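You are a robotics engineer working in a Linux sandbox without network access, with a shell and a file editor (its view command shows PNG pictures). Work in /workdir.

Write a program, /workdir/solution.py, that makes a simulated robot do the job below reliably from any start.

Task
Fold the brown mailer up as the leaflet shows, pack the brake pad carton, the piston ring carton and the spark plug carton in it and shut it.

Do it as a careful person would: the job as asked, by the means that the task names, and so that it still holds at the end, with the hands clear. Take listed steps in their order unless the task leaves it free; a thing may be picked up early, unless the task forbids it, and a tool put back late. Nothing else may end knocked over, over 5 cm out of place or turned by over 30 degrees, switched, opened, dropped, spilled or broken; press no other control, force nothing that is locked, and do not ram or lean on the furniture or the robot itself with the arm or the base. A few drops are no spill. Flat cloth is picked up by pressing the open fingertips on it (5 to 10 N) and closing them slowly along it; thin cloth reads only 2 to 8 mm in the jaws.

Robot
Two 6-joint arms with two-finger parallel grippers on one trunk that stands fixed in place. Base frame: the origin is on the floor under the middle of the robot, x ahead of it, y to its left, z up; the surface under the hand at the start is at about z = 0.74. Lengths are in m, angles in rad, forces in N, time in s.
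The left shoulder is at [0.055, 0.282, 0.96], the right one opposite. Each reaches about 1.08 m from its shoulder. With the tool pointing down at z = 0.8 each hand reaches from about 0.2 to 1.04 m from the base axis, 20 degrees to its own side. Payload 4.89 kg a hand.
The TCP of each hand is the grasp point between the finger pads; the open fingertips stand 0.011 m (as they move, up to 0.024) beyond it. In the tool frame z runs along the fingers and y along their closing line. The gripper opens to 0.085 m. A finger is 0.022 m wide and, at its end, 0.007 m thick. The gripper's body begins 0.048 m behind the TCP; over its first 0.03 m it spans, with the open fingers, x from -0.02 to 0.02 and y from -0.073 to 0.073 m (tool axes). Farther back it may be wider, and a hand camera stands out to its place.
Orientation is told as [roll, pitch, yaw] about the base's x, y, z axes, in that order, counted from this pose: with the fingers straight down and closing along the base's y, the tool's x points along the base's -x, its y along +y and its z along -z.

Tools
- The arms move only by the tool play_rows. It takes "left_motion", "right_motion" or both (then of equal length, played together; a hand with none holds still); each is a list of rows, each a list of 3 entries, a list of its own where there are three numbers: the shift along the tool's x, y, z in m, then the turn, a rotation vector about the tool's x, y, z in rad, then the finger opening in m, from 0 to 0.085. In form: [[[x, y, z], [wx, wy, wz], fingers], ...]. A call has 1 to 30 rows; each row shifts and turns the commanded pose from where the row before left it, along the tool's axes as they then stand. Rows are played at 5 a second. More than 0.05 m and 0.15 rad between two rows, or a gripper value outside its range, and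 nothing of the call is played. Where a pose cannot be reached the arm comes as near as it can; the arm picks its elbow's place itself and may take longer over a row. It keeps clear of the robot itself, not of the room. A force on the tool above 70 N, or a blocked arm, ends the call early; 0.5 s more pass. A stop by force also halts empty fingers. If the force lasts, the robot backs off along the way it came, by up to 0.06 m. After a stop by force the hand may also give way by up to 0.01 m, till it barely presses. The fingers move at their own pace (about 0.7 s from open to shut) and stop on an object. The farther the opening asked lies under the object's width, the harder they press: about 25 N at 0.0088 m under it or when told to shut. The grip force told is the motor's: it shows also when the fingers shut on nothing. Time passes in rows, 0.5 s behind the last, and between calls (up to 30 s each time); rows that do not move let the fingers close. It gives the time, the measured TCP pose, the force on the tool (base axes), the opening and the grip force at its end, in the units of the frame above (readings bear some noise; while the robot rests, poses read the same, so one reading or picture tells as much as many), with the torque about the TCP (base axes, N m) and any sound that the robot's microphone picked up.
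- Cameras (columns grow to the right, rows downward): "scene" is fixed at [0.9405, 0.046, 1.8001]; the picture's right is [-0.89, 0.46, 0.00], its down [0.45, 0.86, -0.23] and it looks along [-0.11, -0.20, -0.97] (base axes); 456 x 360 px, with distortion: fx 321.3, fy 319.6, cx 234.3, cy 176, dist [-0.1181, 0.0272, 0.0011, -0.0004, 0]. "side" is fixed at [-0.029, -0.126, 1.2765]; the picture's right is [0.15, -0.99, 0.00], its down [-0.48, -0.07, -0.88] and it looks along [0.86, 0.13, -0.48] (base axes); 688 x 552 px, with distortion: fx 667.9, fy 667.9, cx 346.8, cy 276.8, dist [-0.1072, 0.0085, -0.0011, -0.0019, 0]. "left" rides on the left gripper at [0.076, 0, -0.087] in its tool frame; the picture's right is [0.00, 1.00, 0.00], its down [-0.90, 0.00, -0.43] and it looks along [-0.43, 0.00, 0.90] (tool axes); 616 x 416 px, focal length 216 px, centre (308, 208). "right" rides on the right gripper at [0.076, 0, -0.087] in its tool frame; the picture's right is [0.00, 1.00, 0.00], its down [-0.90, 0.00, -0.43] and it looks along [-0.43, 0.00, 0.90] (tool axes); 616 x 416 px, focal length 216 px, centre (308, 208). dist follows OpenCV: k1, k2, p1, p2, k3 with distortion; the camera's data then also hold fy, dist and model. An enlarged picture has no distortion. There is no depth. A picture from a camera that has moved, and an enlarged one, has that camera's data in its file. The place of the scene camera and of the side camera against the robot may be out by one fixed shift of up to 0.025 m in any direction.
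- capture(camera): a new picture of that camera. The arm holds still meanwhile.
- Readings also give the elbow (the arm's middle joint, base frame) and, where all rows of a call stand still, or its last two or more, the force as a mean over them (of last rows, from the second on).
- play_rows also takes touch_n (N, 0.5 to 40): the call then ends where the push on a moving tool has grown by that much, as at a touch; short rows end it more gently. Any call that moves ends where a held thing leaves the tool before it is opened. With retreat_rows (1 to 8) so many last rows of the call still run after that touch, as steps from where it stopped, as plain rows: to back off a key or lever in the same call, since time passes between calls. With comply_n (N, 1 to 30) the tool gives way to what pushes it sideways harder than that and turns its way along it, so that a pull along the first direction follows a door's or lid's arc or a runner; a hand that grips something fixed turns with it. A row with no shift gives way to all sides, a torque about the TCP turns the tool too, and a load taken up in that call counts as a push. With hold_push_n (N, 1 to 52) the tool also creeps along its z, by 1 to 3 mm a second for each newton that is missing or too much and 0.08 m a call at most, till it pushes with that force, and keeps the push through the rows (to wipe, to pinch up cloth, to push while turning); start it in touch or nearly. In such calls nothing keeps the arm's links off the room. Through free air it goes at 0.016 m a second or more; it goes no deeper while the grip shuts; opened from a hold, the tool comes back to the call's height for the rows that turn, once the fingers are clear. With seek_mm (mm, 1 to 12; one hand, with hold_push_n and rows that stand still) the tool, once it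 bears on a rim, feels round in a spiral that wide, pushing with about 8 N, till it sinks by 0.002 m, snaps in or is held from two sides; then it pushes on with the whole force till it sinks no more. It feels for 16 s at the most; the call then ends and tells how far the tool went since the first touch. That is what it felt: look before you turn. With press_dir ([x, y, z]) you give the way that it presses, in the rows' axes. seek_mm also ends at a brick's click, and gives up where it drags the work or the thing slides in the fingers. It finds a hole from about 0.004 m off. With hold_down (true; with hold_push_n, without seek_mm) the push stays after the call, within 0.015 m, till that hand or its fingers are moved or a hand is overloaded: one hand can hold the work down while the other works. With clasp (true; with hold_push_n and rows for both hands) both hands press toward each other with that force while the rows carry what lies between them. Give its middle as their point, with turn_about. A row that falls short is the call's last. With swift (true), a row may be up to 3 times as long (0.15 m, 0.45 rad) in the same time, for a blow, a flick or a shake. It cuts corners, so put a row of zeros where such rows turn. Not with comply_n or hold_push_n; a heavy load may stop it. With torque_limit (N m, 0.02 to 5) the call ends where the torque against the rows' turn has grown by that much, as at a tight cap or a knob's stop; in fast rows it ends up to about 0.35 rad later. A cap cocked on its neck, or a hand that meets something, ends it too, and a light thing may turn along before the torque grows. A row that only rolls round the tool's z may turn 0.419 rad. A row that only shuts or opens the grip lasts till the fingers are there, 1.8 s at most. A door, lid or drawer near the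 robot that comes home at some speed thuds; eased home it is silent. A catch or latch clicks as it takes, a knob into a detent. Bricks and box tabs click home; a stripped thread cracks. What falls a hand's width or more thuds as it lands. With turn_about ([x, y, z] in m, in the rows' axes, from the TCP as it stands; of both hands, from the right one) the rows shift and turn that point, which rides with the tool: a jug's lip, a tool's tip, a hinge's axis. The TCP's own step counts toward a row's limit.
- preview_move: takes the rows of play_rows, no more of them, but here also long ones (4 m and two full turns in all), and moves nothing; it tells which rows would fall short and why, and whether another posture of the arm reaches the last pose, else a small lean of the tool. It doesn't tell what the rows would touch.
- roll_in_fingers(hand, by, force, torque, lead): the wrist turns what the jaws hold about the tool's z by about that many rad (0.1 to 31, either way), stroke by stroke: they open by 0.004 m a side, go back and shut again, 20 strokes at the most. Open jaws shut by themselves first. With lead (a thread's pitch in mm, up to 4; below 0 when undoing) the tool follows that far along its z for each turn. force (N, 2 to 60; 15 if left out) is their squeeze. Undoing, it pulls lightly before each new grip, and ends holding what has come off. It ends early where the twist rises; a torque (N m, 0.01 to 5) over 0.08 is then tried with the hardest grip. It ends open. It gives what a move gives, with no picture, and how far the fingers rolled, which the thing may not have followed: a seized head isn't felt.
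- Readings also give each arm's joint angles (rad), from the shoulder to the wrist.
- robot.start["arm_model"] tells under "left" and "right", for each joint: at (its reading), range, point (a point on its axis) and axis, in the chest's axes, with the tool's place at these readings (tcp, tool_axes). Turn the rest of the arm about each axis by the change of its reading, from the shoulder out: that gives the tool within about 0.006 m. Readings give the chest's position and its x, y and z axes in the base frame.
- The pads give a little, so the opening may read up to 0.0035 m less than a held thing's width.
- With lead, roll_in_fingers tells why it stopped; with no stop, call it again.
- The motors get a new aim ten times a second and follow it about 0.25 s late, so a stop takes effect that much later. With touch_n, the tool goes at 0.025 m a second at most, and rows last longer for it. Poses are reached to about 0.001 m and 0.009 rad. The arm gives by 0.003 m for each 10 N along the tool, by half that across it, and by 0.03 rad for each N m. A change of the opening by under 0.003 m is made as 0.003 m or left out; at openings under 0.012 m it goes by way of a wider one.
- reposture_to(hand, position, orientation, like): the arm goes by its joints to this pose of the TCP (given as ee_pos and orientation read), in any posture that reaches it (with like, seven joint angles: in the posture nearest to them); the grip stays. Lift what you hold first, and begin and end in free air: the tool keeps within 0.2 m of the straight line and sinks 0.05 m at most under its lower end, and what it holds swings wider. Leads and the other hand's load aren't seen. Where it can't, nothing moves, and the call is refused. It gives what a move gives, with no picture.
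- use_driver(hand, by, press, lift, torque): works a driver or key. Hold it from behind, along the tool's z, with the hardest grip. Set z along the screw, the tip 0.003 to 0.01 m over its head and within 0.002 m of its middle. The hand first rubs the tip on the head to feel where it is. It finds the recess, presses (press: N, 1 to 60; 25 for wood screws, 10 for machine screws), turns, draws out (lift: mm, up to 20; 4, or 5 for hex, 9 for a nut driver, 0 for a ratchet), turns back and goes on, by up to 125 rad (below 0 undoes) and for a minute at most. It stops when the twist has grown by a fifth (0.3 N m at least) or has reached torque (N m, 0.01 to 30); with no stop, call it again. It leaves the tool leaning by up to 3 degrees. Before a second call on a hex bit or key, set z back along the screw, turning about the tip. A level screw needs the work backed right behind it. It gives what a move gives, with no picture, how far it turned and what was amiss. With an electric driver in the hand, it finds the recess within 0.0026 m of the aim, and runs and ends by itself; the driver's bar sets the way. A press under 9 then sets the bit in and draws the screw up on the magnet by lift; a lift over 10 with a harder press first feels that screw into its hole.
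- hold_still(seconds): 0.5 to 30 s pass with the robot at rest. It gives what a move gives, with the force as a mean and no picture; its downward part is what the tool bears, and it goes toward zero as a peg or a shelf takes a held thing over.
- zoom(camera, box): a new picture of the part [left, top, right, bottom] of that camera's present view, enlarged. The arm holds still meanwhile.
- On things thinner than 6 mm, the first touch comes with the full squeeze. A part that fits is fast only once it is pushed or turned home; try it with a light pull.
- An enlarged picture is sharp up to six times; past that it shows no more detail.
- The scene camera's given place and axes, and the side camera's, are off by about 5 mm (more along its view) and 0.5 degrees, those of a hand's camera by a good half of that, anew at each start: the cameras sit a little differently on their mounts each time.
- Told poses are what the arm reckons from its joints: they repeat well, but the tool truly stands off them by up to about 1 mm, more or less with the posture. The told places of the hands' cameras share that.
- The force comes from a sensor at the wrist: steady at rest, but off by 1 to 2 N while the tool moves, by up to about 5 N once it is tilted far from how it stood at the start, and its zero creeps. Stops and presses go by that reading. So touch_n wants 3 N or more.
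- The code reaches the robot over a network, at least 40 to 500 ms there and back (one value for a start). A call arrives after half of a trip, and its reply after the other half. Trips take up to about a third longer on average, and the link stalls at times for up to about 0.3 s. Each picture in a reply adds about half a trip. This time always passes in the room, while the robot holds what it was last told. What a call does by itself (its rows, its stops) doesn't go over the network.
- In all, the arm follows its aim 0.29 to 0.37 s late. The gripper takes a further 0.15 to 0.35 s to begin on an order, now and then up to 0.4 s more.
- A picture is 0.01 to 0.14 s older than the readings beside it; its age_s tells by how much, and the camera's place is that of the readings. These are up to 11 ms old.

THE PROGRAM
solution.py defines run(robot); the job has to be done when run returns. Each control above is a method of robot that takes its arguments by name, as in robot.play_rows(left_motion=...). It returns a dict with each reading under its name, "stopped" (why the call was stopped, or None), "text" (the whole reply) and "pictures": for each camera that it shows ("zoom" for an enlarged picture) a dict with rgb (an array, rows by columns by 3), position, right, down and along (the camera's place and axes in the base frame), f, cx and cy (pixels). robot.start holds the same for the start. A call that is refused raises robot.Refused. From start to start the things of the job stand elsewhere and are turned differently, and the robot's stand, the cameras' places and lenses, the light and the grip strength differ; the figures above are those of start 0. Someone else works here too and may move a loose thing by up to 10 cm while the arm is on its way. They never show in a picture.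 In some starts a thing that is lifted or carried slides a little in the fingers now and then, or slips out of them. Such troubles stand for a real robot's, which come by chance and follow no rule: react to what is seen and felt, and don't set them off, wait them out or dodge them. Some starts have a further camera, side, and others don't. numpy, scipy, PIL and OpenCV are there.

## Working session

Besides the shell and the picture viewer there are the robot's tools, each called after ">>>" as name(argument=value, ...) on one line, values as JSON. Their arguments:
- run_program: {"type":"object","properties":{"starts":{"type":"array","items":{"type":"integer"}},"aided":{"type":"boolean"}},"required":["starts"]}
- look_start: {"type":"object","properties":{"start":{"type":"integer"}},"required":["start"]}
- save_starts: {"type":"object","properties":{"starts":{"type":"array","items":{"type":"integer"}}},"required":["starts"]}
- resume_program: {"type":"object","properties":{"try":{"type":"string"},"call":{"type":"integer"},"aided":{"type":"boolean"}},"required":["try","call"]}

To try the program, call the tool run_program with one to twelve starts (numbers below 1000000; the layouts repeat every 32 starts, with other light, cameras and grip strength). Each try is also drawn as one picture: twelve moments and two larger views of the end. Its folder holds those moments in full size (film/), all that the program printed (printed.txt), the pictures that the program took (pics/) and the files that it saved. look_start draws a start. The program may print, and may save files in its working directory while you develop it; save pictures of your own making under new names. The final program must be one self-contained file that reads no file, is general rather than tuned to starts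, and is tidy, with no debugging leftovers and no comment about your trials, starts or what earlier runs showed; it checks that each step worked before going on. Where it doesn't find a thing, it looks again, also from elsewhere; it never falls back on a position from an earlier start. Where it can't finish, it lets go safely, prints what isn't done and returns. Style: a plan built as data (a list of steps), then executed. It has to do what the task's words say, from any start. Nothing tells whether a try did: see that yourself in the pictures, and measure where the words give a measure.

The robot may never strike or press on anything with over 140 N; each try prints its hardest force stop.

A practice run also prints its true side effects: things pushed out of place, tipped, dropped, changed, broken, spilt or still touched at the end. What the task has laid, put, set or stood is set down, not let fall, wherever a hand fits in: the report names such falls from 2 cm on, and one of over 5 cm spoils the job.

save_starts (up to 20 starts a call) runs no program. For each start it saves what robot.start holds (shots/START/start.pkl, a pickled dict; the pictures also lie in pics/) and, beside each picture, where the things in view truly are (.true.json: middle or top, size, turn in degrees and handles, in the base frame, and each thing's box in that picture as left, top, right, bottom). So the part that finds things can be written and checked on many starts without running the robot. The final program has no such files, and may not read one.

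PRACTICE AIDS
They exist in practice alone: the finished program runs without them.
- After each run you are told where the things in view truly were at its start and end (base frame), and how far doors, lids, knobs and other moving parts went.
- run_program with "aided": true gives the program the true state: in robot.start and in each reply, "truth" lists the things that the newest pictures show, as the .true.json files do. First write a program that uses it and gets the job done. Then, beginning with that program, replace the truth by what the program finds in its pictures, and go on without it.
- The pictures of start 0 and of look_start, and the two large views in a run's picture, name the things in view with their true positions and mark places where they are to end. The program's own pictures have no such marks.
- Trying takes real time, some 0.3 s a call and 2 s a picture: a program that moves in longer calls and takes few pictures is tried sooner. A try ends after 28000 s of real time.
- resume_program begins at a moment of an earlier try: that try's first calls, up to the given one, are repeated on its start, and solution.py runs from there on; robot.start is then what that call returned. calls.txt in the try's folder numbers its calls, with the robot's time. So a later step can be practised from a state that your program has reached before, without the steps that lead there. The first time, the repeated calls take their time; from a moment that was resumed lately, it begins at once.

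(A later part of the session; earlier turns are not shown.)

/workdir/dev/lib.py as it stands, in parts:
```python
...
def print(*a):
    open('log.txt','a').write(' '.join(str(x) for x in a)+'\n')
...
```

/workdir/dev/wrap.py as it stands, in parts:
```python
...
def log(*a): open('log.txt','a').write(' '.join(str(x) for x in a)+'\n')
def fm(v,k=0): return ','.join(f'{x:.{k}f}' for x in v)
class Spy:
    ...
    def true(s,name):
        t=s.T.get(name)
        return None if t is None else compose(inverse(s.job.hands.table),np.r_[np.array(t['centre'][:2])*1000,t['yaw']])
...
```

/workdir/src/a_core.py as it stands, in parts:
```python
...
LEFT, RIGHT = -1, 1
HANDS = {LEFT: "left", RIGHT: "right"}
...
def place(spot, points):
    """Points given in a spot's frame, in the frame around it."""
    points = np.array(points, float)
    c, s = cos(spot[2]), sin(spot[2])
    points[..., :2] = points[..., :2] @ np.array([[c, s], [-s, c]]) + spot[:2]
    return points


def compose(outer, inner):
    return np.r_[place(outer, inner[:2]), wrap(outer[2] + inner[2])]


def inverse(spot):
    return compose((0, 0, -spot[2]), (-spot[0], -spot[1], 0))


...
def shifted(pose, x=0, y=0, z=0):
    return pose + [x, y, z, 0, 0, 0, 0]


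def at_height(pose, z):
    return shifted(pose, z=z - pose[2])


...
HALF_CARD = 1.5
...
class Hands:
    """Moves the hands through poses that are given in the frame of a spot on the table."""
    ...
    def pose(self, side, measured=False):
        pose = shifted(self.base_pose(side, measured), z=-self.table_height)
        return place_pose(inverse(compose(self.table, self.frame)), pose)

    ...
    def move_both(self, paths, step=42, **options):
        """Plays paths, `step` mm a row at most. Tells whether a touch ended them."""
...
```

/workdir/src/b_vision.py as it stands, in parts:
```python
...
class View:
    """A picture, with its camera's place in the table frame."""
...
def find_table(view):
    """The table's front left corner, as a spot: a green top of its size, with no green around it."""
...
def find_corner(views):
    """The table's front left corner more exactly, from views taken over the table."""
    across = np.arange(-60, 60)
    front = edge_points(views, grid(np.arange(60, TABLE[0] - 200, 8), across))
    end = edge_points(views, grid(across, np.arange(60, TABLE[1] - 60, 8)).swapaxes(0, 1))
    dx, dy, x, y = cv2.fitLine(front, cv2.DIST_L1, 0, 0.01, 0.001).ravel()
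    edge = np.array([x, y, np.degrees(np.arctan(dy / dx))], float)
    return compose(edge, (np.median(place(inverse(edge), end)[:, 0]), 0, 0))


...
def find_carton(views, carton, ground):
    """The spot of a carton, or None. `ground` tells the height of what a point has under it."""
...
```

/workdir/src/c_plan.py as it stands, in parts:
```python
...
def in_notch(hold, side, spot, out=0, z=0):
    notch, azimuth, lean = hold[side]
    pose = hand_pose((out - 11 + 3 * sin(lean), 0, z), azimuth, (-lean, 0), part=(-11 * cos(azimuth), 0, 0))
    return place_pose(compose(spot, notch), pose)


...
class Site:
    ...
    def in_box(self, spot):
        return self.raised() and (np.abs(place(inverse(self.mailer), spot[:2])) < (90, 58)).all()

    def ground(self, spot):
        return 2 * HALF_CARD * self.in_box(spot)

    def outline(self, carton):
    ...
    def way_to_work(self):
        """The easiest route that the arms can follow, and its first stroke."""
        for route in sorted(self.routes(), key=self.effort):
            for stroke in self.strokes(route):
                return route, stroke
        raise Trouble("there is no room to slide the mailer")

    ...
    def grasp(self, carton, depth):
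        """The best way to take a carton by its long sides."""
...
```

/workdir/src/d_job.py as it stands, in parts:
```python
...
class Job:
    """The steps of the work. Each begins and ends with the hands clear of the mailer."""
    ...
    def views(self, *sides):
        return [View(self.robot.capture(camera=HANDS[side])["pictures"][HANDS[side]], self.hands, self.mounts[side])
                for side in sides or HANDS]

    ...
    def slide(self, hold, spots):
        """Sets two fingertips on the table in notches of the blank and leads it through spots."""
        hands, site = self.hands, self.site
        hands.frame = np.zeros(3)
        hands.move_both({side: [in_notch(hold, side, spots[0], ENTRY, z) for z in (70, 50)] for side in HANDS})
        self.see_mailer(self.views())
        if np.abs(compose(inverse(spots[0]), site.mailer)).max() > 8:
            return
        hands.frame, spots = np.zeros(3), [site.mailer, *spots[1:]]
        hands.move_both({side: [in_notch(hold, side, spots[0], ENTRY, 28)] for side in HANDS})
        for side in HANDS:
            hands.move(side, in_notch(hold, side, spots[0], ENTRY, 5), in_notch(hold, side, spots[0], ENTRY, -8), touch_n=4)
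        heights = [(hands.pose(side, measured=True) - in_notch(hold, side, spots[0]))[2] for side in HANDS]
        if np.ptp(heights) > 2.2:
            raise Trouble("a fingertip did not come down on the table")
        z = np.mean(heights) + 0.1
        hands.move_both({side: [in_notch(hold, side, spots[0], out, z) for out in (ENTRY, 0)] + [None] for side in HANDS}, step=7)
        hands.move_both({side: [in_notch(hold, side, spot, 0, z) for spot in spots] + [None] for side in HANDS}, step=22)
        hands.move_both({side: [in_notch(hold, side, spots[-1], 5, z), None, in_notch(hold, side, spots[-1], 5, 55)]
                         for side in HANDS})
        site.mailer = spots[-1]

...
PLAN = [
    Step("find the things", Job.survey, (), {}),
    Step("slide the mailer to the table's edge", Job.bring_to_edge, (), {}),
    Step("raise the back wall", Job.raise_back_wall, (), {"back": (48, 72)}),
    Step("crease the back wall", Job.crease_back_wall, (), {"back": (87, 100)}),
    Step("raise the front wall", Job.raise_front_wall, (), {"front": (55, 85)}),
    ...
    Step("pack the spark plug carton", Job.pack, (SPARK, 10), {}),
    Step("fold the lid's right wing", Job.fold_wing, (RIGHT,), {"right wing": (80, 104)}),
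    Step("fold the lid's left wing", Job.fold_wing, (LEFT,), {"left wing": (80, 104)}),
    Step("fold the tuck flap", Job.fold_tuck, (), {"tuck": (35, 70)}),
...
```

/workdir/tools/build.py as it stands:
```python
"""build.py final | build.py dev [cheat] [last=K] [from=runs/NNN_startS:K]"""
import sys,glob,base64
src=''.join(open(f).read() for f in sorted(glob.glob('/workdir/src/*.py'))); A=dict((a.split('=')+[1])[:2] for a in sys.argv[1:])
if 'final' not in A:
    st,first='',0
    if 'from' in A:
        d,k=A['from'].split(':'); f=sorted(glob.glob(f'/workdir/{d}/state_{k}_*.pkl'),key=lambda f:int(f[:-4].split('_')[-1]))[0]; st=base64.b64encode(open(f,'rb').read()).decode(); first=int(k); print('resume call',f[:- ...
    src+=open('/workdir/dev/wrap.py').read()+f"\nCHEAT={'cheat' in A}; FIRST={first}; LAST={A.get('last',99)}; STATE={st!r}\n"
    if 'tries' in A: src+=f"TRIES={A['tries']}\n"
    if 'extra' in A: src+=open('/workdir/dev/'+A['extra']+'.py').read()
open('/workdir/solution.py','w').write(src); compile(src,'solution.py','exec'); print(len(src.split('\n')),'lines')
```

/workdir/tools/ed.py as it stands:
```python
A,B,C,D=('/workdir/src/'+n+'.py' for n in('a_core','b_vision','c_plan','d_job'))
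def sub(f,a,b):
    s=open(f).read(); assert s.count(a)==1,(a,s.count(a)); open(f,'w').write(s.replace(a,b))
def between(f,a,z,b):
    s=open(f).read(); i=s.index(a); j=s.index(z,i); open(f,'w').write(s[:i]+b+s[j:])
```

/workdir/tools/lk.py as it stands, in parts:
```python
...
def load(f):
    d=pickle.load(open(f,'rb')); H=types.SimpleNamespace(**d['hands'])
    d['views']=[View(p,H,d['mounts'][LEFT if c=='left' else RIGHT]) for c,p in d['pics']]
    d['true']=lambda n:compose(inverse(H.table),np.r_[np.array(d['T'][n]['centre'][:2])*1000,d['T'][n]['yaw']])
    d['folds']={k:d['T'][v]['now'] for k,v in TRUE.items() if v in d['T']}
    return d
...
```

```bash
cd /workdir && sed -n '/see#98/,/^== 1/p' runs/058_start27/log.txt | grep -v 'views_from\|cartons' | cut -c1-130; grep -h -E '^#[0-9]+ slide.*,[12]\.[0-9] F' runs/05[5-8]_*/log.txt | grep ERR | grep -v touch | wc -l; for d in runs/05[5-8]_*; do grep -E '^#[0-9]+ slide.*ERR' $d/log.txt | grep -v touch | sed "s|^|${d:5} |" | cut -c1-130; done
```

```text
  see#98 err 0.6,0.9,-0.1 -> 442
#99 slide L 202,362,49.5 F1,1,0 g0.0 R 454,217,49.7 F-0,1,1 g0.0 | 
  see#101 err -0.1,1.0,-0.4 -> 198
#102 slide L 204,362,27.8 F0,1,0 g0.0 R 454,217,28.3 F0,1,0 g0.0 | 
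#103 slide L 204,362,-0.6 F-0,1,1 g0.0 ERR1,-0,7 |  >> touch
#104 slide R 454,216,-0.4 F1,0,1 g0.0 ERR0,-0,8 |  >> touch
#105 slide L 219,343,-0.5 F-0,1,-0 g0.0 R 429,221,-0.3 F0,0,1 g0.0 | 
#106 slide L 175,195,2.2 F-1,4,7 g0.0 ERR1,0,3 R 416,195,-0.2 F1,2,1 g0.0 | @56,-64,22
#107 slide L 169,196,54.4 F0,2,-1 g0.0 R 421,196,54.4 F-0,1,0 g0.0 | @53,-65,22
  see#110 err 0.2,0.1,0.3 -> 381
#111 slide L 149,242,50.3 F0,1,-1 g0.0 R 437,205,50.0 F-0,0,1 g0.0 | 
  see#113 err -0.5,-0.6,0.1 -> 173
#114 slide L 149,242,28.1 F-1,0,0 g0.0 R 437,203,28.3 F-0,1,0 g0.0 | 
#115 slide L 149,242,-0.9 F0,2,0 g0.0 ERR0,-0,7 |  >> touch
#116 slide R 436,203,-0.3 F-1,0,2 g0.0 ERR0,-0,8 |  >> touch
#117 slide L 171,230,-0.3 F-0,0,1 g0.0 R 411,198,-0.3 F0,0,-1 g0.0 | 
#118 slide L 175,196,2.0 F1,3,5 g0.0 ERR1,1,2 R 416,195,-0.3 F-0,0,0 g0.0 | @10,-9,5
#119 slide L 170,196,54.8 F-0,1,-1 g0.0 R 420,197,54.7 F0,0,0 g0.0 | @7,-9,5
  see#122 err -0.1,0.6,0.4 -> 378
#123 slide L 141,220,50.4 F-1,1,0 g0.0 R 431,209,50.3 F0,0,-0 g0.0 | 
  see#125 err -0.6,0.3,0.3 -> 182
#126 slide L 141,220,28.4 F1,1,-0 g0.0 R 430,207,27.8 F0,0,1 g0.0 | 
#127 slide L 141,220,-0.6 F-0,-0,1 g0.0 ERR-0,-1,7 |  >> touch
#128 slide R 430,208,-0.1 F-0,1,1 g0.0 ERR-0,0,8 |  >> touch
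#129 slide L 165,211,-0.6 F0,1,0 g0.0 R 405,199,-0.3 F1,0,1 g0.0 | 
#130 slide L 175,196,1.7 F1,3,4 g0.0 R 415,195,-0.4 F0,1,-0 g0.0 | @11,-5,2
#131 slide L 170,196,54.7 F-0,0,1 g0.0 R 419,196,54.6 F-0,0,0 g0.0 | @8,-4,2
  see#134 err -0.2,0.5,0.3 -> 374
#135 slide L 144,211,50.4 F0,1,-0 g0.0 R 434,209,50.0 F-0,1,0 g0.0 | 
  see#137 err -0.9,0.1,0.1 -> 177
#138 slide L 143,211,27.9 F-0,1,-0 g0.0 R 432,208,27.3 F1,0,0 g0.0 | 
#139 slide L 143,211,-0.6 F-1,1,1 g0.0 ERR0,-0,7 |  >> touch
#140 slide R 433,208,-0.3 F-0,0,1 g0.0 ERR0,1,8 |  >> touch
#141 slide L 167,202,-0.4 F0,2,0 g0.0 R 409,199,-0.2 F1,1,0 g0.0 | 
#142 slide L 175,194,-0.5 F1,2,0 g0.0 R 415,194,-0.2 F-0,-0,1 g0.0 | @7,-3,1
#143 slide L 170,197,55.0 F0,1,-0 g0.0 R 420,196,54.6 F-0,0,-1 g0.0 | 
  see#146 err -0.1,0.1,-0.3 -> 375
#147 stand_by L -215,60,130.0 F-0,1,-0 g0.0 R 215,60,130.2 F1,1,1 g0.0 | 
  see#149 err 0.4,-0.0,-0.3 -> 424
== 1 slide the mailer to the table's edge #7-149 t268 @-0,0,0
18
055_start0 #41 slide L 215,195,-0.3 F-0,1,-1 g0.0 R 456,195,2.1 F2,-1,4 g0.0 ERR0,0,3 | @6,-28,17
055_start6 #92 slide L 205,195,2.1 F2,3,5 g0.0 ERR1,-0,3 R 445,195,-0.1 F1,-0,-0 g0.0 | @86,-60,40
056_start2 #30 slide L 247,359,-0.2 F0,-1,0 g0.0 ERR-23,-9,1 R 232,114,0.1 F-0,-0,1 g0.0 ERR12,-14,1 | @-36,26,-39 >> stopped in r
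057_start12 #28 slide L 214,195,2.3 F-1,3,8 g0.0 ERR-1,0,3 R 456,195,3.5 F-0,-0,2 g0.0 | @-29,-85,-1
057_start2 #28 slide L 269,369,2.8 F-3,-2,7 g0.0 ERR-0,0,3 R 220,128,2.5 F2,-2,8 g0.0 ERR-0,-0,3 | @-31,20,-37
057_start2 #40 slide L 232,307,2.4 F-1,3,7 g0.0 ERR0,1,2 R 451,194,3.6 F-1,-1,-0 g0.0 | @-134,11,-58
057_start21 #55 slide L 94,51,0.0 F0,1,-0 g0.0 R 398,213,2.7 F2,-3,8 g0.0 ERR1,-1,3 | @33,-0,64
057_start21 #56 slide L 103,32,0.1 F-0,0,-0 g0.0 R 389,224,2.8 F2,-4,9 g0.0 ERR1,-0,3 | @31,-4,67
057_start21 #68 slide L 154,195,2.4 F-1,3,6 g0.0 ERR-0,-0,2 R 396,194,0.3 F0,1,0 g0.0 | @60,-60,30
058_start24 #28 slide L 275,379,2.2 F-3,0,8 g0.0 ERR0,0,3 R 229,139,-0.3 F2,-1,2 g0.0 | @-24,87,-64
058_start24 #40 slide L 207,330,-0.4 F-1,-1,3 g0.0 ERR-95,24,-0 R 450,296,3.1 F0,1,-0 g0.0 ERR-69,99,-0 | @-63,-32,-27 >> stopped 
058_start27 #106 slide L 175,195,2.2 F-1,4,7 g0.0 ERR1,0,3 R 416,195,-0.2 F1,2,1 g0.0 | @56,-64,22
058_start27 #118 slide L 175,196,2.0 F1,3,5 g0.0 ERR1,1,2 R 416,195,-0.3 F-0,0,0 g0.0 | @10,-9,5
058_start28 #46 slide L 108,182,50.0 F1,0,0 g0.0 R 334,363,55.8 F-1,0,-1 g0.0 ERR1,-0,2 | 
058_start28 #65 slide L 205,196,1.9 F-1,3,6 g0.0 ERR0,1,2 R 446,194,0.1 F-0,0,0 g0.0 | @-13,12,-7
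058_start3 #41 slide L 153,196,2.1 F-1,3,8 g0.0 ERR-1,1,3 R 396,194,2.9 F-0,-0,-0 g0.0 | @-175,-12,-11
058_start3 #53 slide L 154,195,0.0 F0,1,0 g0.0 R 395,196,1.9 F-0,2,6 g0.0 ERR-1,2,2 | @-12,22,-8
058_start3 #65 slide L 155,194,0.0 F-0,0,0 g0.0 R 394,196,2.1 F-1,2,6 g0.0 ERR-1,1,3 | @-6,0,1
058_start3 #77 slide L 154,194,-0.1 F0,0,-0 g0.0 R 394,196,2.3 F-1,2,6 g0.0 ERR-1,1,3 | @-3,-2,-0
058_start3 #89 slide L 155,195,-0.2 F0,0,0 g0.0 R 394,195,2.0 F-1,1,5 g0.0 ERR-1,1,3 | @-5,-1,0
058_start3 #101 slide L 155,194,-0.5 F0,-0,1 g0.0 R 395,196,2.1 F-1,2,6 g0.0 ERR-1,1,2 | @-3,0,1
```

```bash
cd /workdir && sed -n '/^#5[2-9] /p;/^#6[0-7] /p' runs/058_start3/log.txt | cut -c1-120; ls dev/x*; cat > dev/x20.py <<'E'

def _exp(self):
    hands,site,s=self.hands,self.site,self.robot; s.n=64
    hands.frame=np.zeros(3); hands.opening={LEFT:0,RIGHT:0}
    self.views(); site.mailer=site.work.copy(); log('true',fm(s.true('brown mailer'),1))
    P={side:at_height(hands.pose(side),hands.pose(side)[2]) for side in HANDS}
    for k in range(1,9):
        hands.move_both({side:[shifted(P[side],-3*k,3.75*k)] for side in HANDS})
        t=s.true('brown mailer'); log('   rel',*[fm(place(inverse(t),hands.pose(side,True)[:3]),1) for side in HANDS])
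    for k in range(1,5):
        hands.move_both({side:[shifted(P[side],-24+2*k,30-7.5*k)] for side in HANDS},step=4)
        t=s.true('brown mailer'); log('   rel',*[fm(place(inverse(t),hands.pose(side,True)[:3]),1) for side in HANDS])
def run(robot): _exp(Job(robot))
E
python3 tools/build.py dev from=runs/058_start3:1 extra=x20
```

```text
#52 slide L 164,158,-0.6 F-0,0,0 g0.0 R 401,201,-0.3 F0,-0,-0 g0.0 | 
#53 slide L 154,195,0.0 F0,1,0 g0.0 R 395,196,1.9 F-0,2,6 g0.0 ERR-1,2,2 | @-12,22,-8
#54 slide L 150,197,55.3 F0,0,0 g0.0 R 400,196,54.7 F0,0,-0 g0.0 | @-9,22,-8
#55 views_from L 169,123,203.9 F0,0,1 g0.0 R 367,86,189.1 F0,0,-0 g0.0 | 
#58 slide L 142,206,50.2 F0,0,0 g0.0 R 433,214,49.7 F0,-0,0 g0.0 | 
#61 slide L 143,205,27.7 F1,0,0 g0.0 R 433,214,27.7 F0,-1,0 g0.0 | 
#62 slide L 143,206,-0.9 F0,0,2 g0.0 ERR-0,0,7 |  >> touch
#63 slide R 433,213,-0.5 F1,0,1 g0.0 ERR0,-1,8 |  >> touch
#64 slide L 168,197,-0.9 F-0,0,0 g0.0 R 408,205,-0.4 F0,-0,0 g0.0 | 
#65 slide L 155,194,0.0 F-0,0,0 g0.0 R 394,196,2.1 F-1,2,6 g0.0 ERR-1,1,3 | @-6,0,1
#66 slide L 150,197,55.2 F0,0,-1 g0.0 R 400,196,54.6 F0,-0,0 g0.0 | @-3,2,-0
#67 views_from L 169,123,204.0 F1,0,1 g0.0 R 368,85,188.5 F0,-0,-0 g0.0 | 
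dev/x1.py
dev/x2.py
dev/x3.py
resume call 7
1674 lines
```

>>> resume_program(try="058_start3", call=64, aided=true)

```text
start 3: the program ran to its end; ended at 134 s after 14 calls; force stops 0; side effects: none; picture: runs/059_start3/film.png
truly, at the start (base frame, m): brown mailer middle [0.778, -0.164, 0.741], turned -24.0 degrees; brake pad carton middle [0.559, 0.096, 0.751], turned 151.0 degrees; brown mailer inside top [0.779, -0.16, 0.743], turned -24.0 degrees; piston ring carton middle [0.822, 0.19, 0.749], turned 174.0 degrees; spark plug carton middle [0.923, -0.395, 0.752], turned -118.0 degrees; brown mailer left lid wing middle [0.75, 0.036, 0.741], turned to 0.0 degrees (shut 90.0, open 0.0); brown mailer left back ear middle [0.702, -0.038, 0.741], turned to 0.0 degrees (shut 90.0, open 0.0); brown mailer left inner wall middle [0.61, -0.089, 0.741], turned to 0.0 degrees (shut 90.0, open 0.0); brown mailer left front ear middle [0.633, -0.191, 0.741], turned to -0.0 degrees (shut 90.0, open 0.0); brown mailer left wall top middle [0.636, -0.101, 0.741], turned to 0.0 degrees (shut 90.0, open 0.0); brown mailer left outer wall middle [0.664, -0.113, 0.741], turned to -0.0 degrees (shut 90.0, open 0.0); brown mailer tuck flap middle [0.879, 0.064, 0.741], turned to -0.0 degrees (shut 90.0, open 0.0); brown mailer lid middle [0.847, -0.009, 0.741], turned to -0.0 degrees (shut 90.0, open 0.0); brown mailer front wall middle [0.743, -0.242, 0.741], turned to 0.0 degrees (shut 90.0, open 0.0); brown mailer back wall middle [0.813, -0.085, 0.741], turned to -0.0 degrees (shut 90.0, open 0.0)
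truly, at the end (base frame, m): brown mailer middle [0.611, -0.068, 0.742], turned -43.0 degrees; brake pad carton middle [0.681, 0.317, 0.751], turned -135.0 degrees; brown mailer inside top [0.614, -0.065, 0.743], turned -43.0 degrees; piston ring carton middle [0.838, 0.229, 0.749], turned -135.0 degrees; spark plug carton middle [0.923, -0.395, 0.752], turned -118.0 degrees; brown mailer left back ear middle [0.581, 0.076, 0.742], turned to 0.0 degrees (shut 90.0, open 0.0); brown mailer right back ear middle [0.757, -0.09, 0.742], turned to 0.0 degrees (shut 90.0, open 0.0); brown mailer right lid wing middle [0.806, -0.017, 0.742], turned to 0.0 degrees (shut 90.0, open 0.0); brown mailer left lid wing middle [0.651, 0.13, 0.742], turned to 0.0 degrees (shut 90.0, open 0.0); brown mailer left outer wall middle [0.52, 0.018, 0.742], turned to 0.0 degrees (shut 90.0, open 0.0); brown mailer right outer wall middle [0.702, -0.154, 0.742], turned to -0.0 degrees (shut 90.0, open 0.0); brown mailer back wall middle [0.67, -0.006, 0.742], turned to -0.0 degrees (shut 90.0, open 0.0); brown mailer left wall top middle [0.499, 0.039, 0.742], turned to 0.0 degrees (shut 90.0, open 0.0); brown mailer right wall top middle [0.723, -0.174, 0.742], turned to 0.0 degrees (shut 90.0, open 0.0); brown mailer lid middle [0.727, 0.055, 0.742], turned to 0.0 degrees (shut 90.0, open 0.0); brown mailer left inner wall middle [0.477, 0.059, 0.742], turned to 0.0 degrees (shut 90.0, open 0.0)
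truly, parts that move: brown mailer left lid wing turns from 90 (shut) to 0 (open) degrees: 0 at the start, -0.1 to 0 on the way, 0 at the end; brown mailer left back ear turns from 90 (shut) to 0 (open) degrees: 0 at the start, 0 to 0.1 on the way, 0 at the end; brown mailer left inner wall turns from 90 (shut) to 0 (open) degrees: 0 at the start, 0 to 0 on the way, 0 at the end; brown mailer left front ear turns from 90 (shut) to 0 (open) degrees: -0 at the start, -0 to -0 on the way, -0 at the end; brown mailer left wall top turns from 90 (shut) to 0 (open) degrees: 0 at the start, 0 to 0 on the way, 0 at the end; brown mailer left outer wall turns from 90 (shut) to 0 (open) degrees: -0 at the start, -0 to 0.1 on the way, 0 at the end; brown mailer tuck flap turns from 90 (shut) to 0 (open) degrees: -0 at the start, -0 to -0 on the way, 0 at the end; brown mailer lid turns from 90 (shut) to 0 (open) degrees: -0 at the start, -0 to 0.1 on the way, 0 at the end
```

```bash
cd /workdir && cat $(ls -d runs/* | tail -1)/log.txt | cut -c1-130
```

```text
true 291.3,79.4,2.2
#67 _exp L 165,201,-0.7 F0,0,0 g0.0 R 405,209,-0.5 F0,-0,0 g0.0 | 
   rel -121.7,125.1,-0.7 118.5,123.4,-0.5
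#68 _exp L 162,205,-0.7 F0,-0,-0 g0.0 R 403,212,-0.2 F1,-0,0 g0.0 | @16,11,3
   rel -121.8,127.8,-0.7 119.0,121.7,-0.2
#69 _exp L 159,209,-0.7 F0,0,-0 g0.0 R 399,216,-0.5 F1,-0,0 g0.0 | @15,15,3
   rel -124.0,127.9,-0.7 116.2,121.7,-0.5
#70 _exp L 156,212,-0.7 F0,0,0 g0.0 R 396,219,-0.5 F1,-1,0 g0.0 | @15,18,4
   rel -124.6,131.0,-0.7 115.6,120.6,-0.5
#71 _exp L 152,216,-0.6 F0,0,-0 g0.0 R 394,223,-0.2 F0,-0,-0 g0.0 | @14,21,5
   rel -125.2,133.7,-0.6 115.7,119.2,-0.2
#72 _exp L 150,220,-0.3 F1,-0,-0 g0.0 R 391,227,-0.1 F1,0,-0 g0.0 | @14,25,5
   rel -127.5,133.4,-0.3 112.6,119.1,-0.1
#73 _exp L 147,224,-0.3 F0,0,0 g0.0 R 387,231,0.0 F1,-1,1 g0.0 | @11,30,5
   rel -128.3,133.0,-0.3 111.8,118.6,0.0
#74 _exp L 144,227,-0.4 F0,1,-0 g0.0 R 384,235,-0.1 F1,-1,1 g0.0 | @10,33,6
   rel -127.1,136.2,-0.4 112.7,117.6,-0.1
#75 _exp L 146,221,-0.4 F-0,0,0 g0.0 R 386,228,-0.5 F-0,0,0 g0.0 | @7,28,4
   rel -126.9,128.9,-0.4 113.1,118.5,-0.5
#76 _exp L 147,213,-0.5 F0,1,-0 g0.0 R 389,220,-0.3 F1,0,0 g0.0 | @4,24,2
   rel -127.5,120.8,-0.5 114.2,118.3,-0.3
#77 _exp L 150,205,-0.3 F-0,1,0 g0.0 R 391,212,-0.6 F1,0,0 g0.0 | @5,18,2
   rel -126.0,119.4,-0.3 115.5,117.5,-0.6
#78 _exp L 152,198,-0.5 F0,1,0 g0.0 R 393,205,-0.3 F-0,-0,-0 g0.0 | @6,10,2
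   rel -124.4,120.0,-0.5 116.7,117.7,-0.3
```

```bash
cd /workdir && cp runs/058_start24/look_035.pkl runs/058_start24/state_91_39.pkl && cat > dev/x20.py <<'E'

def _exp(self):
    hands,site,s=self.hands,self.site,self.robot; s.n=39
    hands.frame=np.zeros(3); hands.opening={LEFT:0,RIGHT:0}
    route,(hold,spots)=site.way_to_work(); log(hold,len(spots)); z=-0.25
    for spot in spots[1:17]:
        hands.move_both({side:[in_notch(hold,side,spot,0,z)] for side in HANDS},step=11)
        t=s.true('brown mailer'); log('   rel',*[fm(place(inverse(t),hands.pose(side,True)[:3]),1) for side in HANDS])
def run(robot): _exp(Job(robot))
E
python3 tools/build.py dev from=runs/058_start24:91 extra=x20
```

```text
resume call 39
1670 lines
```

>>> resume_program(try="058_start24", call=39, aided=true)

```text
start 24: the program ran to its end; ended at 87 s after 16 calls; force stops 0; side effects: mailer left dust is still touched; picture: runs/060_start24/film.png
truly, at the start (base frame, m): brown mailer middle [0.814, -0.081, 0.741], turned 83.0 degrees; brake pad carton middle [0.495, 0.121, 0.751], turned 143.0 degrees; brown mailer inside top [0.81, -0.081, 0.743], turned 83.0 degrees; piston ring carton middle [0.684, 0.25, 0.749], turned -18.0 degrees; spark plug carton middle [0.928, -0.304, 0.752], turned -104.0 degrees; brown mailer left lid wing middle [0.631, -0.167, 0.741], turned to 0.0 degrees (shut 90.0, open 0.0); brown mailer left back ear middle [0.716, -0.192, 0.741], turned to 0.0 degrees (shut 90.0, open 0.0); brown mailer tuck flap middle [0.566, -0.052, 0.741], turned to -0.0 degrees (shut 90.0, open 0.0); brown mailer lid middle [0.645, -0.061, 0.741], turned to -0.0 degrees (shut 90.0, open 0.0); brown mailer left inner wall middle [0.792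, -0.264, 0.741], turned to 0.0 degrees (shut 90.0, open 0.0); brown mailer left wall top middle [0.795, -0.235, 0.741], turned to 0.0 degrees (shut 90.0, open 0.0); brown mailer back wall middle [0.729, -0.071, 0.741], turned to -0.0 degrees (shut 90.0, open 0.0); brown mailer left outer wall middle [0.799, -0.206, 0.741], turned to -0.0 degrees (shut 90.0, open 0.0); brown mailer right lid wing middle [0.656, 0.044, 0.741], turned to 0.0 degrees (shut 90.0, open 0.0); brown mailer right back ear middle [0.744, 0.049, 0.741], turned to 0.0 degrees (shut 90.0, open 0.0); brown mailer left front ear middle [0.883, -0.211, 0.741], turned to -0.0 degrees (shut 90.0, open 0.0)
truly, at the end (base frame, m): brown mailer middle [0.637, -0.138, 0.741], turned -48.0 degrees; brake pad carton middle [0.505, 0.211, 0.751], turned -135.0 degrees; brown mailer inside top [0.639, -0.135, 0.743], turned -48.0 degrees; piston ring carton middle [0.684, 0.25, 0.749], turned -18.0 degrees; spark plug carton middle [0.928, -0.304, 0.752], turned -104.0 degrees; brown mailer right back ear middle [0.78, -0.172, 0.741], turned to 0.0 degrees (shut 90.0, open 0.0); brown mailer right lid wing middle [0.835, -0.103, 0.741], turned to 0.0 degrees (shut 90.0, open 0.0); brown mailer left lid wing middle [0.693, 0.055, 0.741], turned to 0.0 degrees (shut 90.0, open 0.0); brown mailer tuck flap middle [0.822, 0.029, 0.742], turned to 0.0 degrees (shut 90.0, open 0.0); brown mailer lid middle [0.763, -0.025, 0.741], turned to -0.0 degrees (shut 90.0, open 0.0); brown mailer back wall middle [0.7, -0.081, 0.741], turned to -0.0 degrees (shut 90.0, open 0.0); brown mailer right outer wall middle [0.72, -0.231, 0.741], turned to 0.0 degrees (shut 90.0, open 0.0); brown mailer right wall top middle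 [0.74, -0.253, 0.741], turned to -0.0 degrees (shut 90.0, open 0.0); brown mailer right inner wall middle [0.76, -0.275, 0.741], turned to 0.0 degrees (shut 90.0, open 0.0); brown mailer left back ear middle [0.618, 0.008, 0.742], turned to 0.0 degrees (shut 90.0, open 0.0); brown mailer right front ear middle [0.655, -0.284, 0.742], turned to 0.3 degrees (shut 90.0, open 0.0)
truly, parts that move: brown mailer left lid wing turns from 90 (shut) to 0 (open) degrees: 0 at the start, 0 to 0 on the way, 0 at the end; brown mailer left back ear turns from 90 (shut) to 0 (open) degrees: 0 at the start, 0 to 0 on the way, 0 at the end; brown mailer tuck flap turns from 90 (shut) to 0 (open) degrees: -0 at the start, -0 to 0.1 on the way, 0 at the end; brown mailer lid turns from 90 (shut) to 0 (open) degrees: -0 at the start, -0 to -0 on the way, -0 at the end; brown mailer left inner wall turns from 90 (shut) to 0 (open) degrees: 0 at the start, 0 to 0 on the way, 0 at the end; brown mailer left wall top turns from 90 (shut) to 0 (open) degrees: 0 at the start, 0 to 0 on the way, 0 at the end; brown mailer back wall turns from 90 (shut) to 0 (open) degrees: -0 at the start, -0 to -0 on the way, -0 at the end; brown mailer left outer wall turns from 90 (shut) to 0 (open) degrees: -0 at the start, -0 to -0 on the way, -0 at the end
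```

```bash
cd /workdir && cat $(ls -d runs/* | tail -1)/log.txt | cut -c1-130 | paste - - | sed 's/ g0.0//g; s/_exp//'
```

```text
{-1: ((-98, 232.8, 145), 0, 0), 1: ((120.5, 121.7, 20), 180, 18)} 19	#40  L 163,199,-0.2 F0,0,0 R 360,346,3.3 F-0,1,0 | 
   rel -99.4,238.9,-0.2 114.1,118.4,3.3	#41  L 153,184,-0.3 F1,0,0 R 349,330,3.4 F1,2,1 | @-18,-0,5
   rel -96.7,246.6,-0.3 112.3,118.8,3.4	#42  L 153,205,0.2 F1,-1,2 R 362,330,3.2 F-3,1,3 | @-25,-2,-0
   rel -92.3,247.7,0.2 114.0,118.1,3.2	#43  L 156,226,-0.2 F0,-0,-0 R 377,330,3.0 F-3,0,3 | @-29,-4,-6
   rel -94.0,248.2,-0.2 113.3,118.7,3.0	#44  L 160,246,-0.1 F1,-0,0 R 391,328,3.2 F-2,2,3 | @-35,-3,-12
   rel -95.0,247.0,-0.1 113.1,118.6,3.2	#45  L 167,266,-0.7 F0,-1,0 R 405,323,3.1 F-2,1,3 | @-42,-3,-18
   rel -95.4,246.6,-0.7 112.9,118.7,3.1	#46  L 175,285,-0.5 F1,-1,1 R 417,318,3.2 F-2,1,2 | @-48,-2,-24
   rel -96.3,246.6,-0.5 112.4,119.2,3.2	#47  L 186,303,-0.3 F0,-0,0 R 430,311,3.0 F-2,1,3 | @-53,-1,-29
   rel -93.7,248.2,-0.3 113.4,117.9,3.0	#48  L 198,320,-0.3 F0,-0,0 R 442,304,3.2 F-1,1,3 | @-58,1,-35
   rel -94.9,247.8,-0.3 112.7,118.5,3.2	#49  L 212,336,0.2 F-0,-0,1 R 453,295,3.0 F-1,2,3 | @-64,4,-41
   rel -95.4,247.6,0.2 112.7,118.7,3.0	#50  L 227,350,0.2 F0,0,2 R 464,285,3.0 F-1,2,2 | @-69,5,-46
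   rel -93.4,250.2,0.2 113.3,117.6,3.0	#51  L 244,363,-0.5 F-0,-0,1 R 472,274,2.9 F-1,2,4 | @-73,10,-52
   rel -93.7,249.0,-0.5 113.5,118.0,2.9	#52  L 262,373,-0.5 F1,0,1 R 480,262,3.1 F-1,3,3 | @-77,13,-58
   rel -95.3,248.5,-0.5 112.3,118.1,3.1	#53  L 278,361,-0.2 F0,-0,0 R 496,250,3.0 F-1,2,3 | @-83,9,-61
   rel -93.6,237.1,-0.2 120.6,117.6,3.0	#54  L 294,349,-0.4 F-0,0,0 R 512,238,3.0 F-1,1,2 | @-90,-1,-64
   rel -96.5,230.9,-0.4 123.8,122.7,3.0	#55  L 309,337,-0.4 F-0,1,1 R 528,226,3.2 F-2,3,5 | @-99,-16,-66
   rel -98.0,229.8,-0.4 125.6,130.1,3.2	
```

```bash
cd /workdir && grep -h 'see#' runs/05[5-8]_*/log.txt | grep -oE '[A-Za-z]+=[-0-9]+\([-0-9]+\)' | sort | uniq | awk -F'[=()]' '{d=$2-$3; if(d<mn[$1])mn[$1]=d; if(d>mx[$1])mx[$1]=d; n[$1]++} END{for(k in n) print k,n[k],mn[k],mx[k]}'; for d in runs/05[5-8]_*; do grep -B1 'does not stand' $d/log.txt | grep see | sed "s|^|${d:5}|"; done; cat > tools/t_fold.py <<'E'
"""fold values seen at the end of each step vs truth"""
import pickle,glob,sys,numpy as np
exec(''.join(open(f).read() for f in sorted(glob.glob('/workdir/src/*.py'))))
N={'front':'front wall','back':'back wall','lid':'lid','tuck':'tuck flap','left wall':'left outer wall','right wall':'right outer wall','left wing':'left lid wing','right wing':'right lid wing'}
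for k,step in enumerate(PLAN[:-1]):
    for name,span in step.folds.items():
        V=[]
        for f in glob.glob(f'/workdir/runs/{sys.argv[1]}/state_{k+1}_*.pkl'):
            d=pickle.load(open(f,'rb')); t=d['T'].get(N.get(name,name))
            V.append((d['site']['folds'].get(name,0),t['now'] if t else np.nan))
        V=np.array(V); print(k,name,span,len(V),'seen %.0f..%.0f true %.0f..%.0f'%(V[:,0].min(),V[:,0].max(),np.nanmin(V[:,1]),np.nanmax(V[:,1])))
E
python3 tools/t_fold.py '05[5-8]_*'; grep -h 'see#' runs/05[6-8]_*/log.txt | awk '{split($3,e,","); if (e[1]^2>4||e[2]^2>4||e[3]^2>1.5||$5<80) print}' | cut -c1-70 | head -20
```

```text
RW 2 -64 6
Lid 5 -11 
B 9 -71 
T 1 -5 
LW 6 -11 
LBE 1 -4 
RT 2 -4 
RI 2  5
RBE 1  3
057_start2  see#240 err -0.1,0.6,0.2 -> 299 RW=27(91)
058_start3  see#298 err -0.7,0.6,-0.3 -> 335 LW=78(89)
2 back (48, 72) 16 seen 58..60 true 57..59
3 back (87, 100) 16 seen 90..92 true 90..162
4 front (55, 85) 16 seen 69..73 true 69..71
5 back (60, 100) 16 seen 80..82 true 79..80
5 front (40, 80) 16 seen 59..65 true 60..61
5 right back ear (75, 100) 16 seen 84..87 true 83..87
5 right front ear (75, 100) 16 seen 87..90 true 84..88
6 front (55, 85) 16 seen 69..74 true 70..71
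6 left back ear (75, 100) 16 seen 81..87 true 83..86
6 left front ear (75, 100) 16 seen 84..93 true 87..91
7 back (80, 96) 15 seen 88..89 true 88..88
7 front (78, 98) 15 seen 86..90 true 88..88
7 left wall (80, 100) 15 seen 90..90 true 89..90
8 right wall (80, 100) 15 seen 90..90 true 90..90
12 right wing (80, 104) 15 seen 87..96 true 89..94
13 left wing (80, 104) 15 seen 81..98 true 89..94
14 tuck (35, 70) 15 seen 48..57 true 52..54
  see#162 err 0.4,2.4,-0.3 -> 204
  see#168 err -0.3,3.2,-0.3 -> 208
  see#183 err -0.2,3.0,-0.3 -> 197
  see#189 err -0.4,3.0,-0.3 -> 200
  see#204 err -0.8,2.5,-0.3 -> 200
  see#179 err -0.8,2.2,0.1 -> 194
  see#185 err -1.0,2.3,0.1 -> 193
  see#191 err -1.3,2.7,0.1 -> 203
  see#218 err -1.0,2.6,0.0 -> 190
  see#224 err -1.5,2.7,0.1 -> 184
  see#230 err -0.9,2.4,0.5 -> 202
  see#251 err -1.0,2.3,0.5 -> 202
  see#266 err -0.2,2.9,0.3 -> 192
  see#235 err 0.1,2.9,0.3 -> 207
  see#241 err 0.4,2.9,0.3 -> 205
  see#256 err 0.3,3.1,0.3 -> 198
  see#262 err 0.2,3.2,0.3 -> 200
  see#164 err 0.0,2.7,-0.1 -> 197
  see#185 err -0.3,2.2,-0.1 -> 194
  see#191 err 0.1,2.6,-0.2 -> 203
```

```bash
cd /workdir && for d in runs/05[2-8]_*; do grep -B3 'carton slipped\|not between' $d/log.txt | grep -v '^!!\|^--' | sed "s|^|${d:5} |" | cut -c1-170; done; grep -n -i 'slip' runs/058_start24/calls.txt runs/058_start24/printed.txt | head -3; sed -n '/^#16[7-9] /,/^== 10/p' runs/058_start26/log.txt | grep -E 'pis@|bra@|cartons' | cut -c1-140
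```

```text
053_start4 #162 pick_up L -322,131,4.9 F-0,0,1 g52.1/32N | bra@-322,131,-148z11
053_start4 #163 pick_up L -322,131,47.2 F-0,0,-1 g52.1/31N | bra@-322,131,-148z53
053_start4 #164 carry_in L -257,28,51.6 F-0,1,1 g42.0 ERR-229,25,8 | bra@-291,84,-127z11 >> LEFT-TOOL row 8 (left h
056_start30 #25 pick_up L 278,417,4.1 F0,0,0 g55.3/28N | 
056_start30 #26 pick_up L 277,417,45.9 F0,-0,-0 g55.3/29N | pis@-219,261,48z51
056_start30 #27 park L 231,453,44.5 F1,0,0 g45.5 ERR1,-2,22 | pis@-245,276,72z9 >> LEFT-TOOL row 7 (left h
058_start24 #191 pick_up L -354,185,5.6 F-0,-0,0 g76.8 | 
058_start24 #192 pick_up L -354,185,5.0 F1,-0,0 g51.9/28N | 
058_start24 #193 pick_up L -354,185,45.8 F1,-0,-0 g41.7 | bra@-353,185,-90z11 >> LEFT-TOOL row 3 (left h
  cartons#169 red err -1,2,1 blue err -1,1,0
#173 pick_up L -304,122,46.7 F-0,0,-0 g55.6/20N | pis@-304,120,-178z52
#174 carry_in L -22,3,43.5 F0,-0,0 g55.6/20N | pis@-21,2,-179z48
#175 set_down L -22,4,7.4 F-0,-0,2 g55.6/20N | pis@-21,2,-179z12 >> touch
  cartons#179 blue err -1,1,-0
#182 push L 13,0,20.7 F1,-0,0 g0.0 | pis@48,0,180z12
  cartons#185 blue err -1,1,0
  cartons#191 blue err -1,0,-1
#194 push L 13,0,20.9 F0,0,0 g0.0 | pis@49,0,180z12
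  cartons#197 blue err -2,0,0
  cartons#202 red err -2,2,0
#206 pick_up L -262,247,47.1 F-0,-1,-2 g52.0/22N | bra@-261,245,-88z54
#207 carry_in L -28,2,44.4 F-0,-0,-1 g52.0/22N | bra@-28,0,-90z51
#208 set_down L -29,3,7.6 F1,-1,-0 g52.0/22N | bra@-29,1,-90z14
  cartons#212 blue err -2,1,-0 red err -1,1,-1
#215 push L -18,1,24.1 F0,-0,-0 g0.0 | @-13,-2,-0 bra@-52,-0,-90z14 pis@34,-0,180z12
  cartons#218 blue err -1,1,-1 red err -1,1,1
#221 push L -18,1,24.1 F1,1,0 g0.0 | @-2,-3,-0 bra@-51,-0,-90z14 pis@45,-0,180z12
  cartons#224 blue err -2,1,-0 red err -2,1,0
```

```bash
cd /workdir && cat > tmp/e.py <<'E'
exec(open('/workdir/tools/ed.py').read())
sub(D,"z = np.mean(heights) + 0.1\n","z = np.mean(heights) + 0.4\n")
sub(D,"+ [None] for side in HANDS}, step=22)","+ [None] for side in HANDS}, step=11)")
sub(D,'{"right wing": (80, 104)}','{"right wing": (70, 110)}')
sub(D,'{"left wing": (80, 104)}','{"left wing": (70, 110)}')
sub(C,"""    def ground(self, spot):
        return 2 * HALF_CARD * self.in_box(spot)
""","""    def ground(self, carton, spot):
        \"\"\"The height of what a carton at a spot lies on: the table, the box's floor or another carton.\"\"\"
        below = [other.height for other, at in self.cartons.items() if other != carton
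                 and (2 * np.abs(place(inverse(at), spot[:2])) < (other.length, other.width)).all()]
        return 2 * HALF_CARD * self.in_box(spot) + sum(below)
""")
E
python3 tmp/e.py; grep -n "ground" src/[cd]*.py
ls tools shots | tr '\n' ' '; cat tools/t_tab*.py 2>/dev/null | head -30
```

```text
src/c_plan.py:119:# The ground that the hands pass low over while they fold the mailer.
src/c_plan.py:208:    def ground(self, carton, spot):
src/c_plan.py:234:        """The ground that the blank passes over on a route, and that the work then needs."""
src/d_job.py:66:        spots = {carton: find_carton(views, carton, self.site.ground) for carton in cartons}
src/d_job.py:135:        return on_carton(grasp, self.here(spot), self.site.ground(spot) + lift, gap)
shots: 0 1 10 11 12 13 14 15 16 17 18 19 2 20 21 22 23 24 25 26 27 28 29 3 30 31 4 5 6 7 8 9  tools: brief.sh build.py col.py design.py dry.py dryall.sh ed.py fake.py last.sh layouts.pkl layouts.py lk.py mk.py montage.py rect.py t_cart.py t_fold.py t_mail.py t_surv.py t_table.py tables.py tables2.py truth.py import sys,pickle,time,types; sys.path[:0]=['/workdir','/workdir/tools']
from solution import *
from truth import truth
np.set_printoptions(precision=1,suppress=True,linewidth=200)
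for i in range(32):
    d=pickle.load(open(f'shots/{i}/start.pkl','rb')); H=Hands(types.SimpleNamespace(start=d)); t=time.time()
    V=[View(p,H,np.zeros(6)) for n,p in d['pictures'].items()]
    s=find_table(V[0]); print(i,place((0,0,45),s[:2]).round(),s[2],end=" | ")
```

>>> save_starts(starts=[100,101,102,103,104,105,106,107,108,109,110,111,112,113,114,115,116,117,118,119])

```text
shots/100: start.pkl, pics/000_scene.true.json, pics/000_right.true.json, pics/000_left.true.json, pics/000_side.true.json
shots/101: start.pkl, pics/000_scene.true.json, pics/000_right.true.json, pics/000_left.true.json, pics/000_side.true.json
shots/102: start.pkl, pics/000_scene.true.json, pics/000_right.true.json, pics/000_left.true.json, pics/000_side.true.json
shots/103: start.pkl, pics/000_scene.true.json, pics/000_right.true.json, pics/000_left.true.json, pics/000_side.true.json
shots/104: start.pkl, pics/000_scene.true.json, pics/000_right.true.json, pics/000_left.true.json, pics/000_side.true.json
shots/105: start.pkl, pics/000_scene.true.json, pics/000_right.true.json, pics/000_left.true.json, pics/000_side.true.json
shots/106: start.pkl, pics/000_scene.true.json, pics/000_right.true.json, pics/000_left.true.json, pics/000_side.true.json
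shots/107: start.pkl, pics/000_scene.true.json, pics/000_right.true.json, pics/000_left.true.json, pics/000_side.true.json
shots/108: start.pkl, pics/000_scene.true.json, pics/000_right.true.json, pics/000_left.true.json, pics/000_side.true.json
shots/109: start.pkl, pics/000_scene.true.json, pics/000_right.true.json, pics/000_left.true.json, pics/000_side.true.json
shots/110: start.pkl, pics/000_scene.true.json, pics/000_right.true.json, pics/000_left.true.json, pics/000_side.true.json
shots/111: start.pkl, pics/000_scene.true.json, pics/000_right.true.json, pics/000_left.true.json, pics/000_side.true.json
shots/112: start.pkl, pics/000_scene.true.json, pics/000_right.true.json, pics/000_left.true.json, pics/000_side.true.json
shots/113: start.pkl, pics/000_scene.true.json, pics/000_right.true.json, pics/000_left.true.json, pics/000_side.true.json
shots/114: start.pkl, pics/000_scene.true.json, pics/000_right.true.json, pics/000_left.true.json, pics/000_side.true.json
shots/115: start.pkl, pics/000_scene.true.json, pics/000_right.true.json, pics/000_left.true.json, pics/000_side.true.json
shots/116: start.pkl, pics/000_scene.true.json, pics/000_right.true.json, pics/000_left.true.json, pics/000_side.true.json
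shots/117: start.pkl, pics/000_scene.true.json, pics/000_right.true.json, pics/000_left.true.json, pics/000_side.true.json
shots/118: start.pkl, pics/000_scene.true.json, pics/000_right.true.json, pics/000_left.true.json, pics/000_side.true.json
shots/119: start.pkl, pics/000_scene.true.json, pics/000_right.true.json, pics/000_left.true.json, pics/000_side.true.json
```

```bash
cd /workdir && cat > tmp/e.py <<'E'
exec(open('/workdir/tools/ed.py').read())
sub(D,"find_carton(views, carton, self.site.ground)","find_carton(views, carton, partial(self.site.ground, carton))")
sub(D,"self.site.ground(spot) + lift","self.site.ground(grasp.carton, spot) + lift")
E
python3 tmp/e.py; cat > tools/t_table.py <<'E'
import sys,pickle,time,types,glob,os
exec(''.join(open(f).read() for f in sorted(glob.glob('/workdir/src/*.py'))))
np.set_printoptions(precision=0,suppress=True,linewidth=200)
L=pickle.load(open('/workdir/tools/layouts.pkl','rb')); E=[]
for i in sorted(map(int,os.listdir('/workdir/shots'))):
    if i<int(sys.argv[1]): continue
    d=pickle.load(open(f'/workdir/shots/{i}/start.pkl','rb')); H=Hands(types.SimpleNamespace(start=d))
    s=find_table(View(d['pictures']['scene'],H,np.zeros(6))); e=compose(inverse(L[i%32]['table']),s); E.append(np.r_[e,np.array(d['chest position'])*1000,np.array(d['arm_model']['left']['point'][0])*1000])
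    if np.abs(e/(15,15,1.6)).max()>1: print(i,e,[k for k in d if 'head' in k])
print(np.min(E,0),np.max(E,0),len(E))
E
python3 tools/t_table.py 0
```

```text
2 [-32.  22.  -2.] []
4 [-20.  15.   0.] []
6 [-30.  -5.   0.] []
7 [-13.  29.  -2.] []
9 [20. -5.  0.] []
13 [-20. -15.   0.] []
14 [-20.  -5.   0.] []
17 [-20.  -5.   0.] []
19 [-20.   5.   0.] ['head pan, tilt']
21 [-0. 25.  0.] []
22 [20. -5.  0.] []
23 [ 30. -15.   0.] []
25 [ 10. -15.   0.] []
31 [-20.   5.   0.] []
100 [-20.   5.   0.] []
103 [18. 38. -2.] []
105 [10. 25.  0.] []
110 [ 20. -25.   0.] []
111 [-20.   5.   0.] []
112 [-20.   5.   0.] []
114 [-10.  25.   0.] []
115 [-20. -15.   0.] []
116 [-0. 25.  0.] []
117 [ -0. -15.   0.] []
119 [40.  5.  0.] []
[-32. -25.  -2.  -0.  -0. 960.  60. 420.   0.] [ 40.  38.   2.   0.   0. 960.  60. 420.   0.] 52
```

```bash
cd /workdir && cat tools/lk.py | head -30; sed -i 's/across = np.arange(-60, 60)/across = np.arange(-90, 90)/' src/b_vision.py; cat > tools/t_corner.py <<'E'
import sys,pickle,time,types,glob,os
exec(''.join(open(f).read() for f in sorted(glob.glob('/workdir/src/*.py'))))
np.set_printoptions(precision=1,suppress=True,linewidth=200)
L=pickle.load(open('/workdir/tools/layouts.pkl','rb')); E=[]
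for r in sorted(glob.glob('/workdir/runs/'+sys.argv[1])):
    if not os.path.exists(r+'/look_007.pkl'): continue
    i=int(r.split('start')[1]); ds=[pickle.load(open(f'{r}/look_00{k}.pkl','rb')) for k in(4,7)]; st=pickle.load(open(glob.glob(r+'/state_1_*')[0],'rb'))
    out=[]
    for off in (None,(60,60,2),(-60,-60,-2),(60,-60,2)):
        H=types.SimpleNamespace(table=ds[0]['hands']['table'] if off is None else compose(L[i%32]['table'],off),table_height=740)
        V=[View(p,H,st['mounts'][LEFT if n=='left' else RIGHT]) for d in ds for n,p in d['pics']]
        try: out.append(compose(inverse(L[i%32]['table']),compose(H.table,find_corner(V))))
        except Trouble: out.append(np.full(3,99))
    E.append(np.abs(out).max(0)); 
    if np.abs(out).max()>3 or np.abs(st['site']['leaflet']-L[i%32]['leaflet'])[[0,2]].max()>25: print(i,*out,st['site']['leaflet']-L[i%32]['leaflet'])
print(np.max(E,0),len(E))
E
python3 tools/t_corner.py '05[5-8]*'
```

```text
"""helpers to load saved looks"""
import sys,glob,pickle,types,os,time
exec(compile(''.join(open(f).read() for f in sorted(glob.glob('/workdir/src/*.py'))),'sol','exec'))
np.set_printoptions(precision=1,suppress=True,linewidth=220)
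TRUE={'front':'front wall','back':'back wall','lid':'lid','tuck':'tuck flap',**{f'{s} {a}':f'{s} {b}' for s in('left','right') for a,b in(('front ear',)*2,('back ear',)*2,('wall','outer wall'),('rim','wall top'),('lining','inner wall'),('wing','lid wing'))}}
def load(f):
    d=pickle.load(open(f,'rb')); H=types.SimpleNamespace(**d['hands'])
    d['views']=[View(p,H,d['mounts'][LEFT if c=='left' else RIGHT]) for c,p in d['pics']]
    d['true']=lambda n:compose(inverse(H.table),np.r_[np.array(d['T'][n]['centre'][:2])*1000,d['T'][n]['yaw']])
    d['folds']={k:d['T'][v]['now'] for k,v in TRUE.items() if v in d['T']}
    return d
def draw(view,slabs=(),im=None,col=(0,255,255)):
    im=np.ascontiguousarray(np.asarray(view.picture['rgb'])[:,:,::-1]) if im is None else im
    for s in slabs: cv2.polylines(im,[np.round(view.project(s[1] if len(slabs)==1 else s.mean(0))*8).astype(np.int32)],True,col,1,cv2.LINE_AA,3)
    return im
0 [ 0.9  1.4 -0.2] [ 1.2  1.1 -0.1] [-0.7  3.6 -0.9] [ 1.   1.7 -0.3] [  0.   0. -12.]
2 [ 1.   2.1 -0.2] [ 0.9  2.1 -0.2] [ 0.4  3.2 -0.6] [ 1.9  2.  -0.1] [30.6  8.  -4. ]
2 [ 0.9  2.3 -0.2] [ 0.9  1.9 -0.1] [ 0.3  3.4 -0.6] [ 1.6  2.2 -0.2] [30.6  8.  -4. ]
24 [ 1.8  1.9 -0.2] [ 1.8  1.8 -0.1] [ 0.8  3.8 -0.6] [ 1.7  2.5 -0.2] [40.  0.  8.]
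27 [ 2.5  2.9 -0.2] [ 3.   2.  -0.1] [ 1.1  4.4 -0.8] [ 2.8  3.1 -0.3] [ -4.   0. -12.]
[3.  4.4 1. ] 20
```

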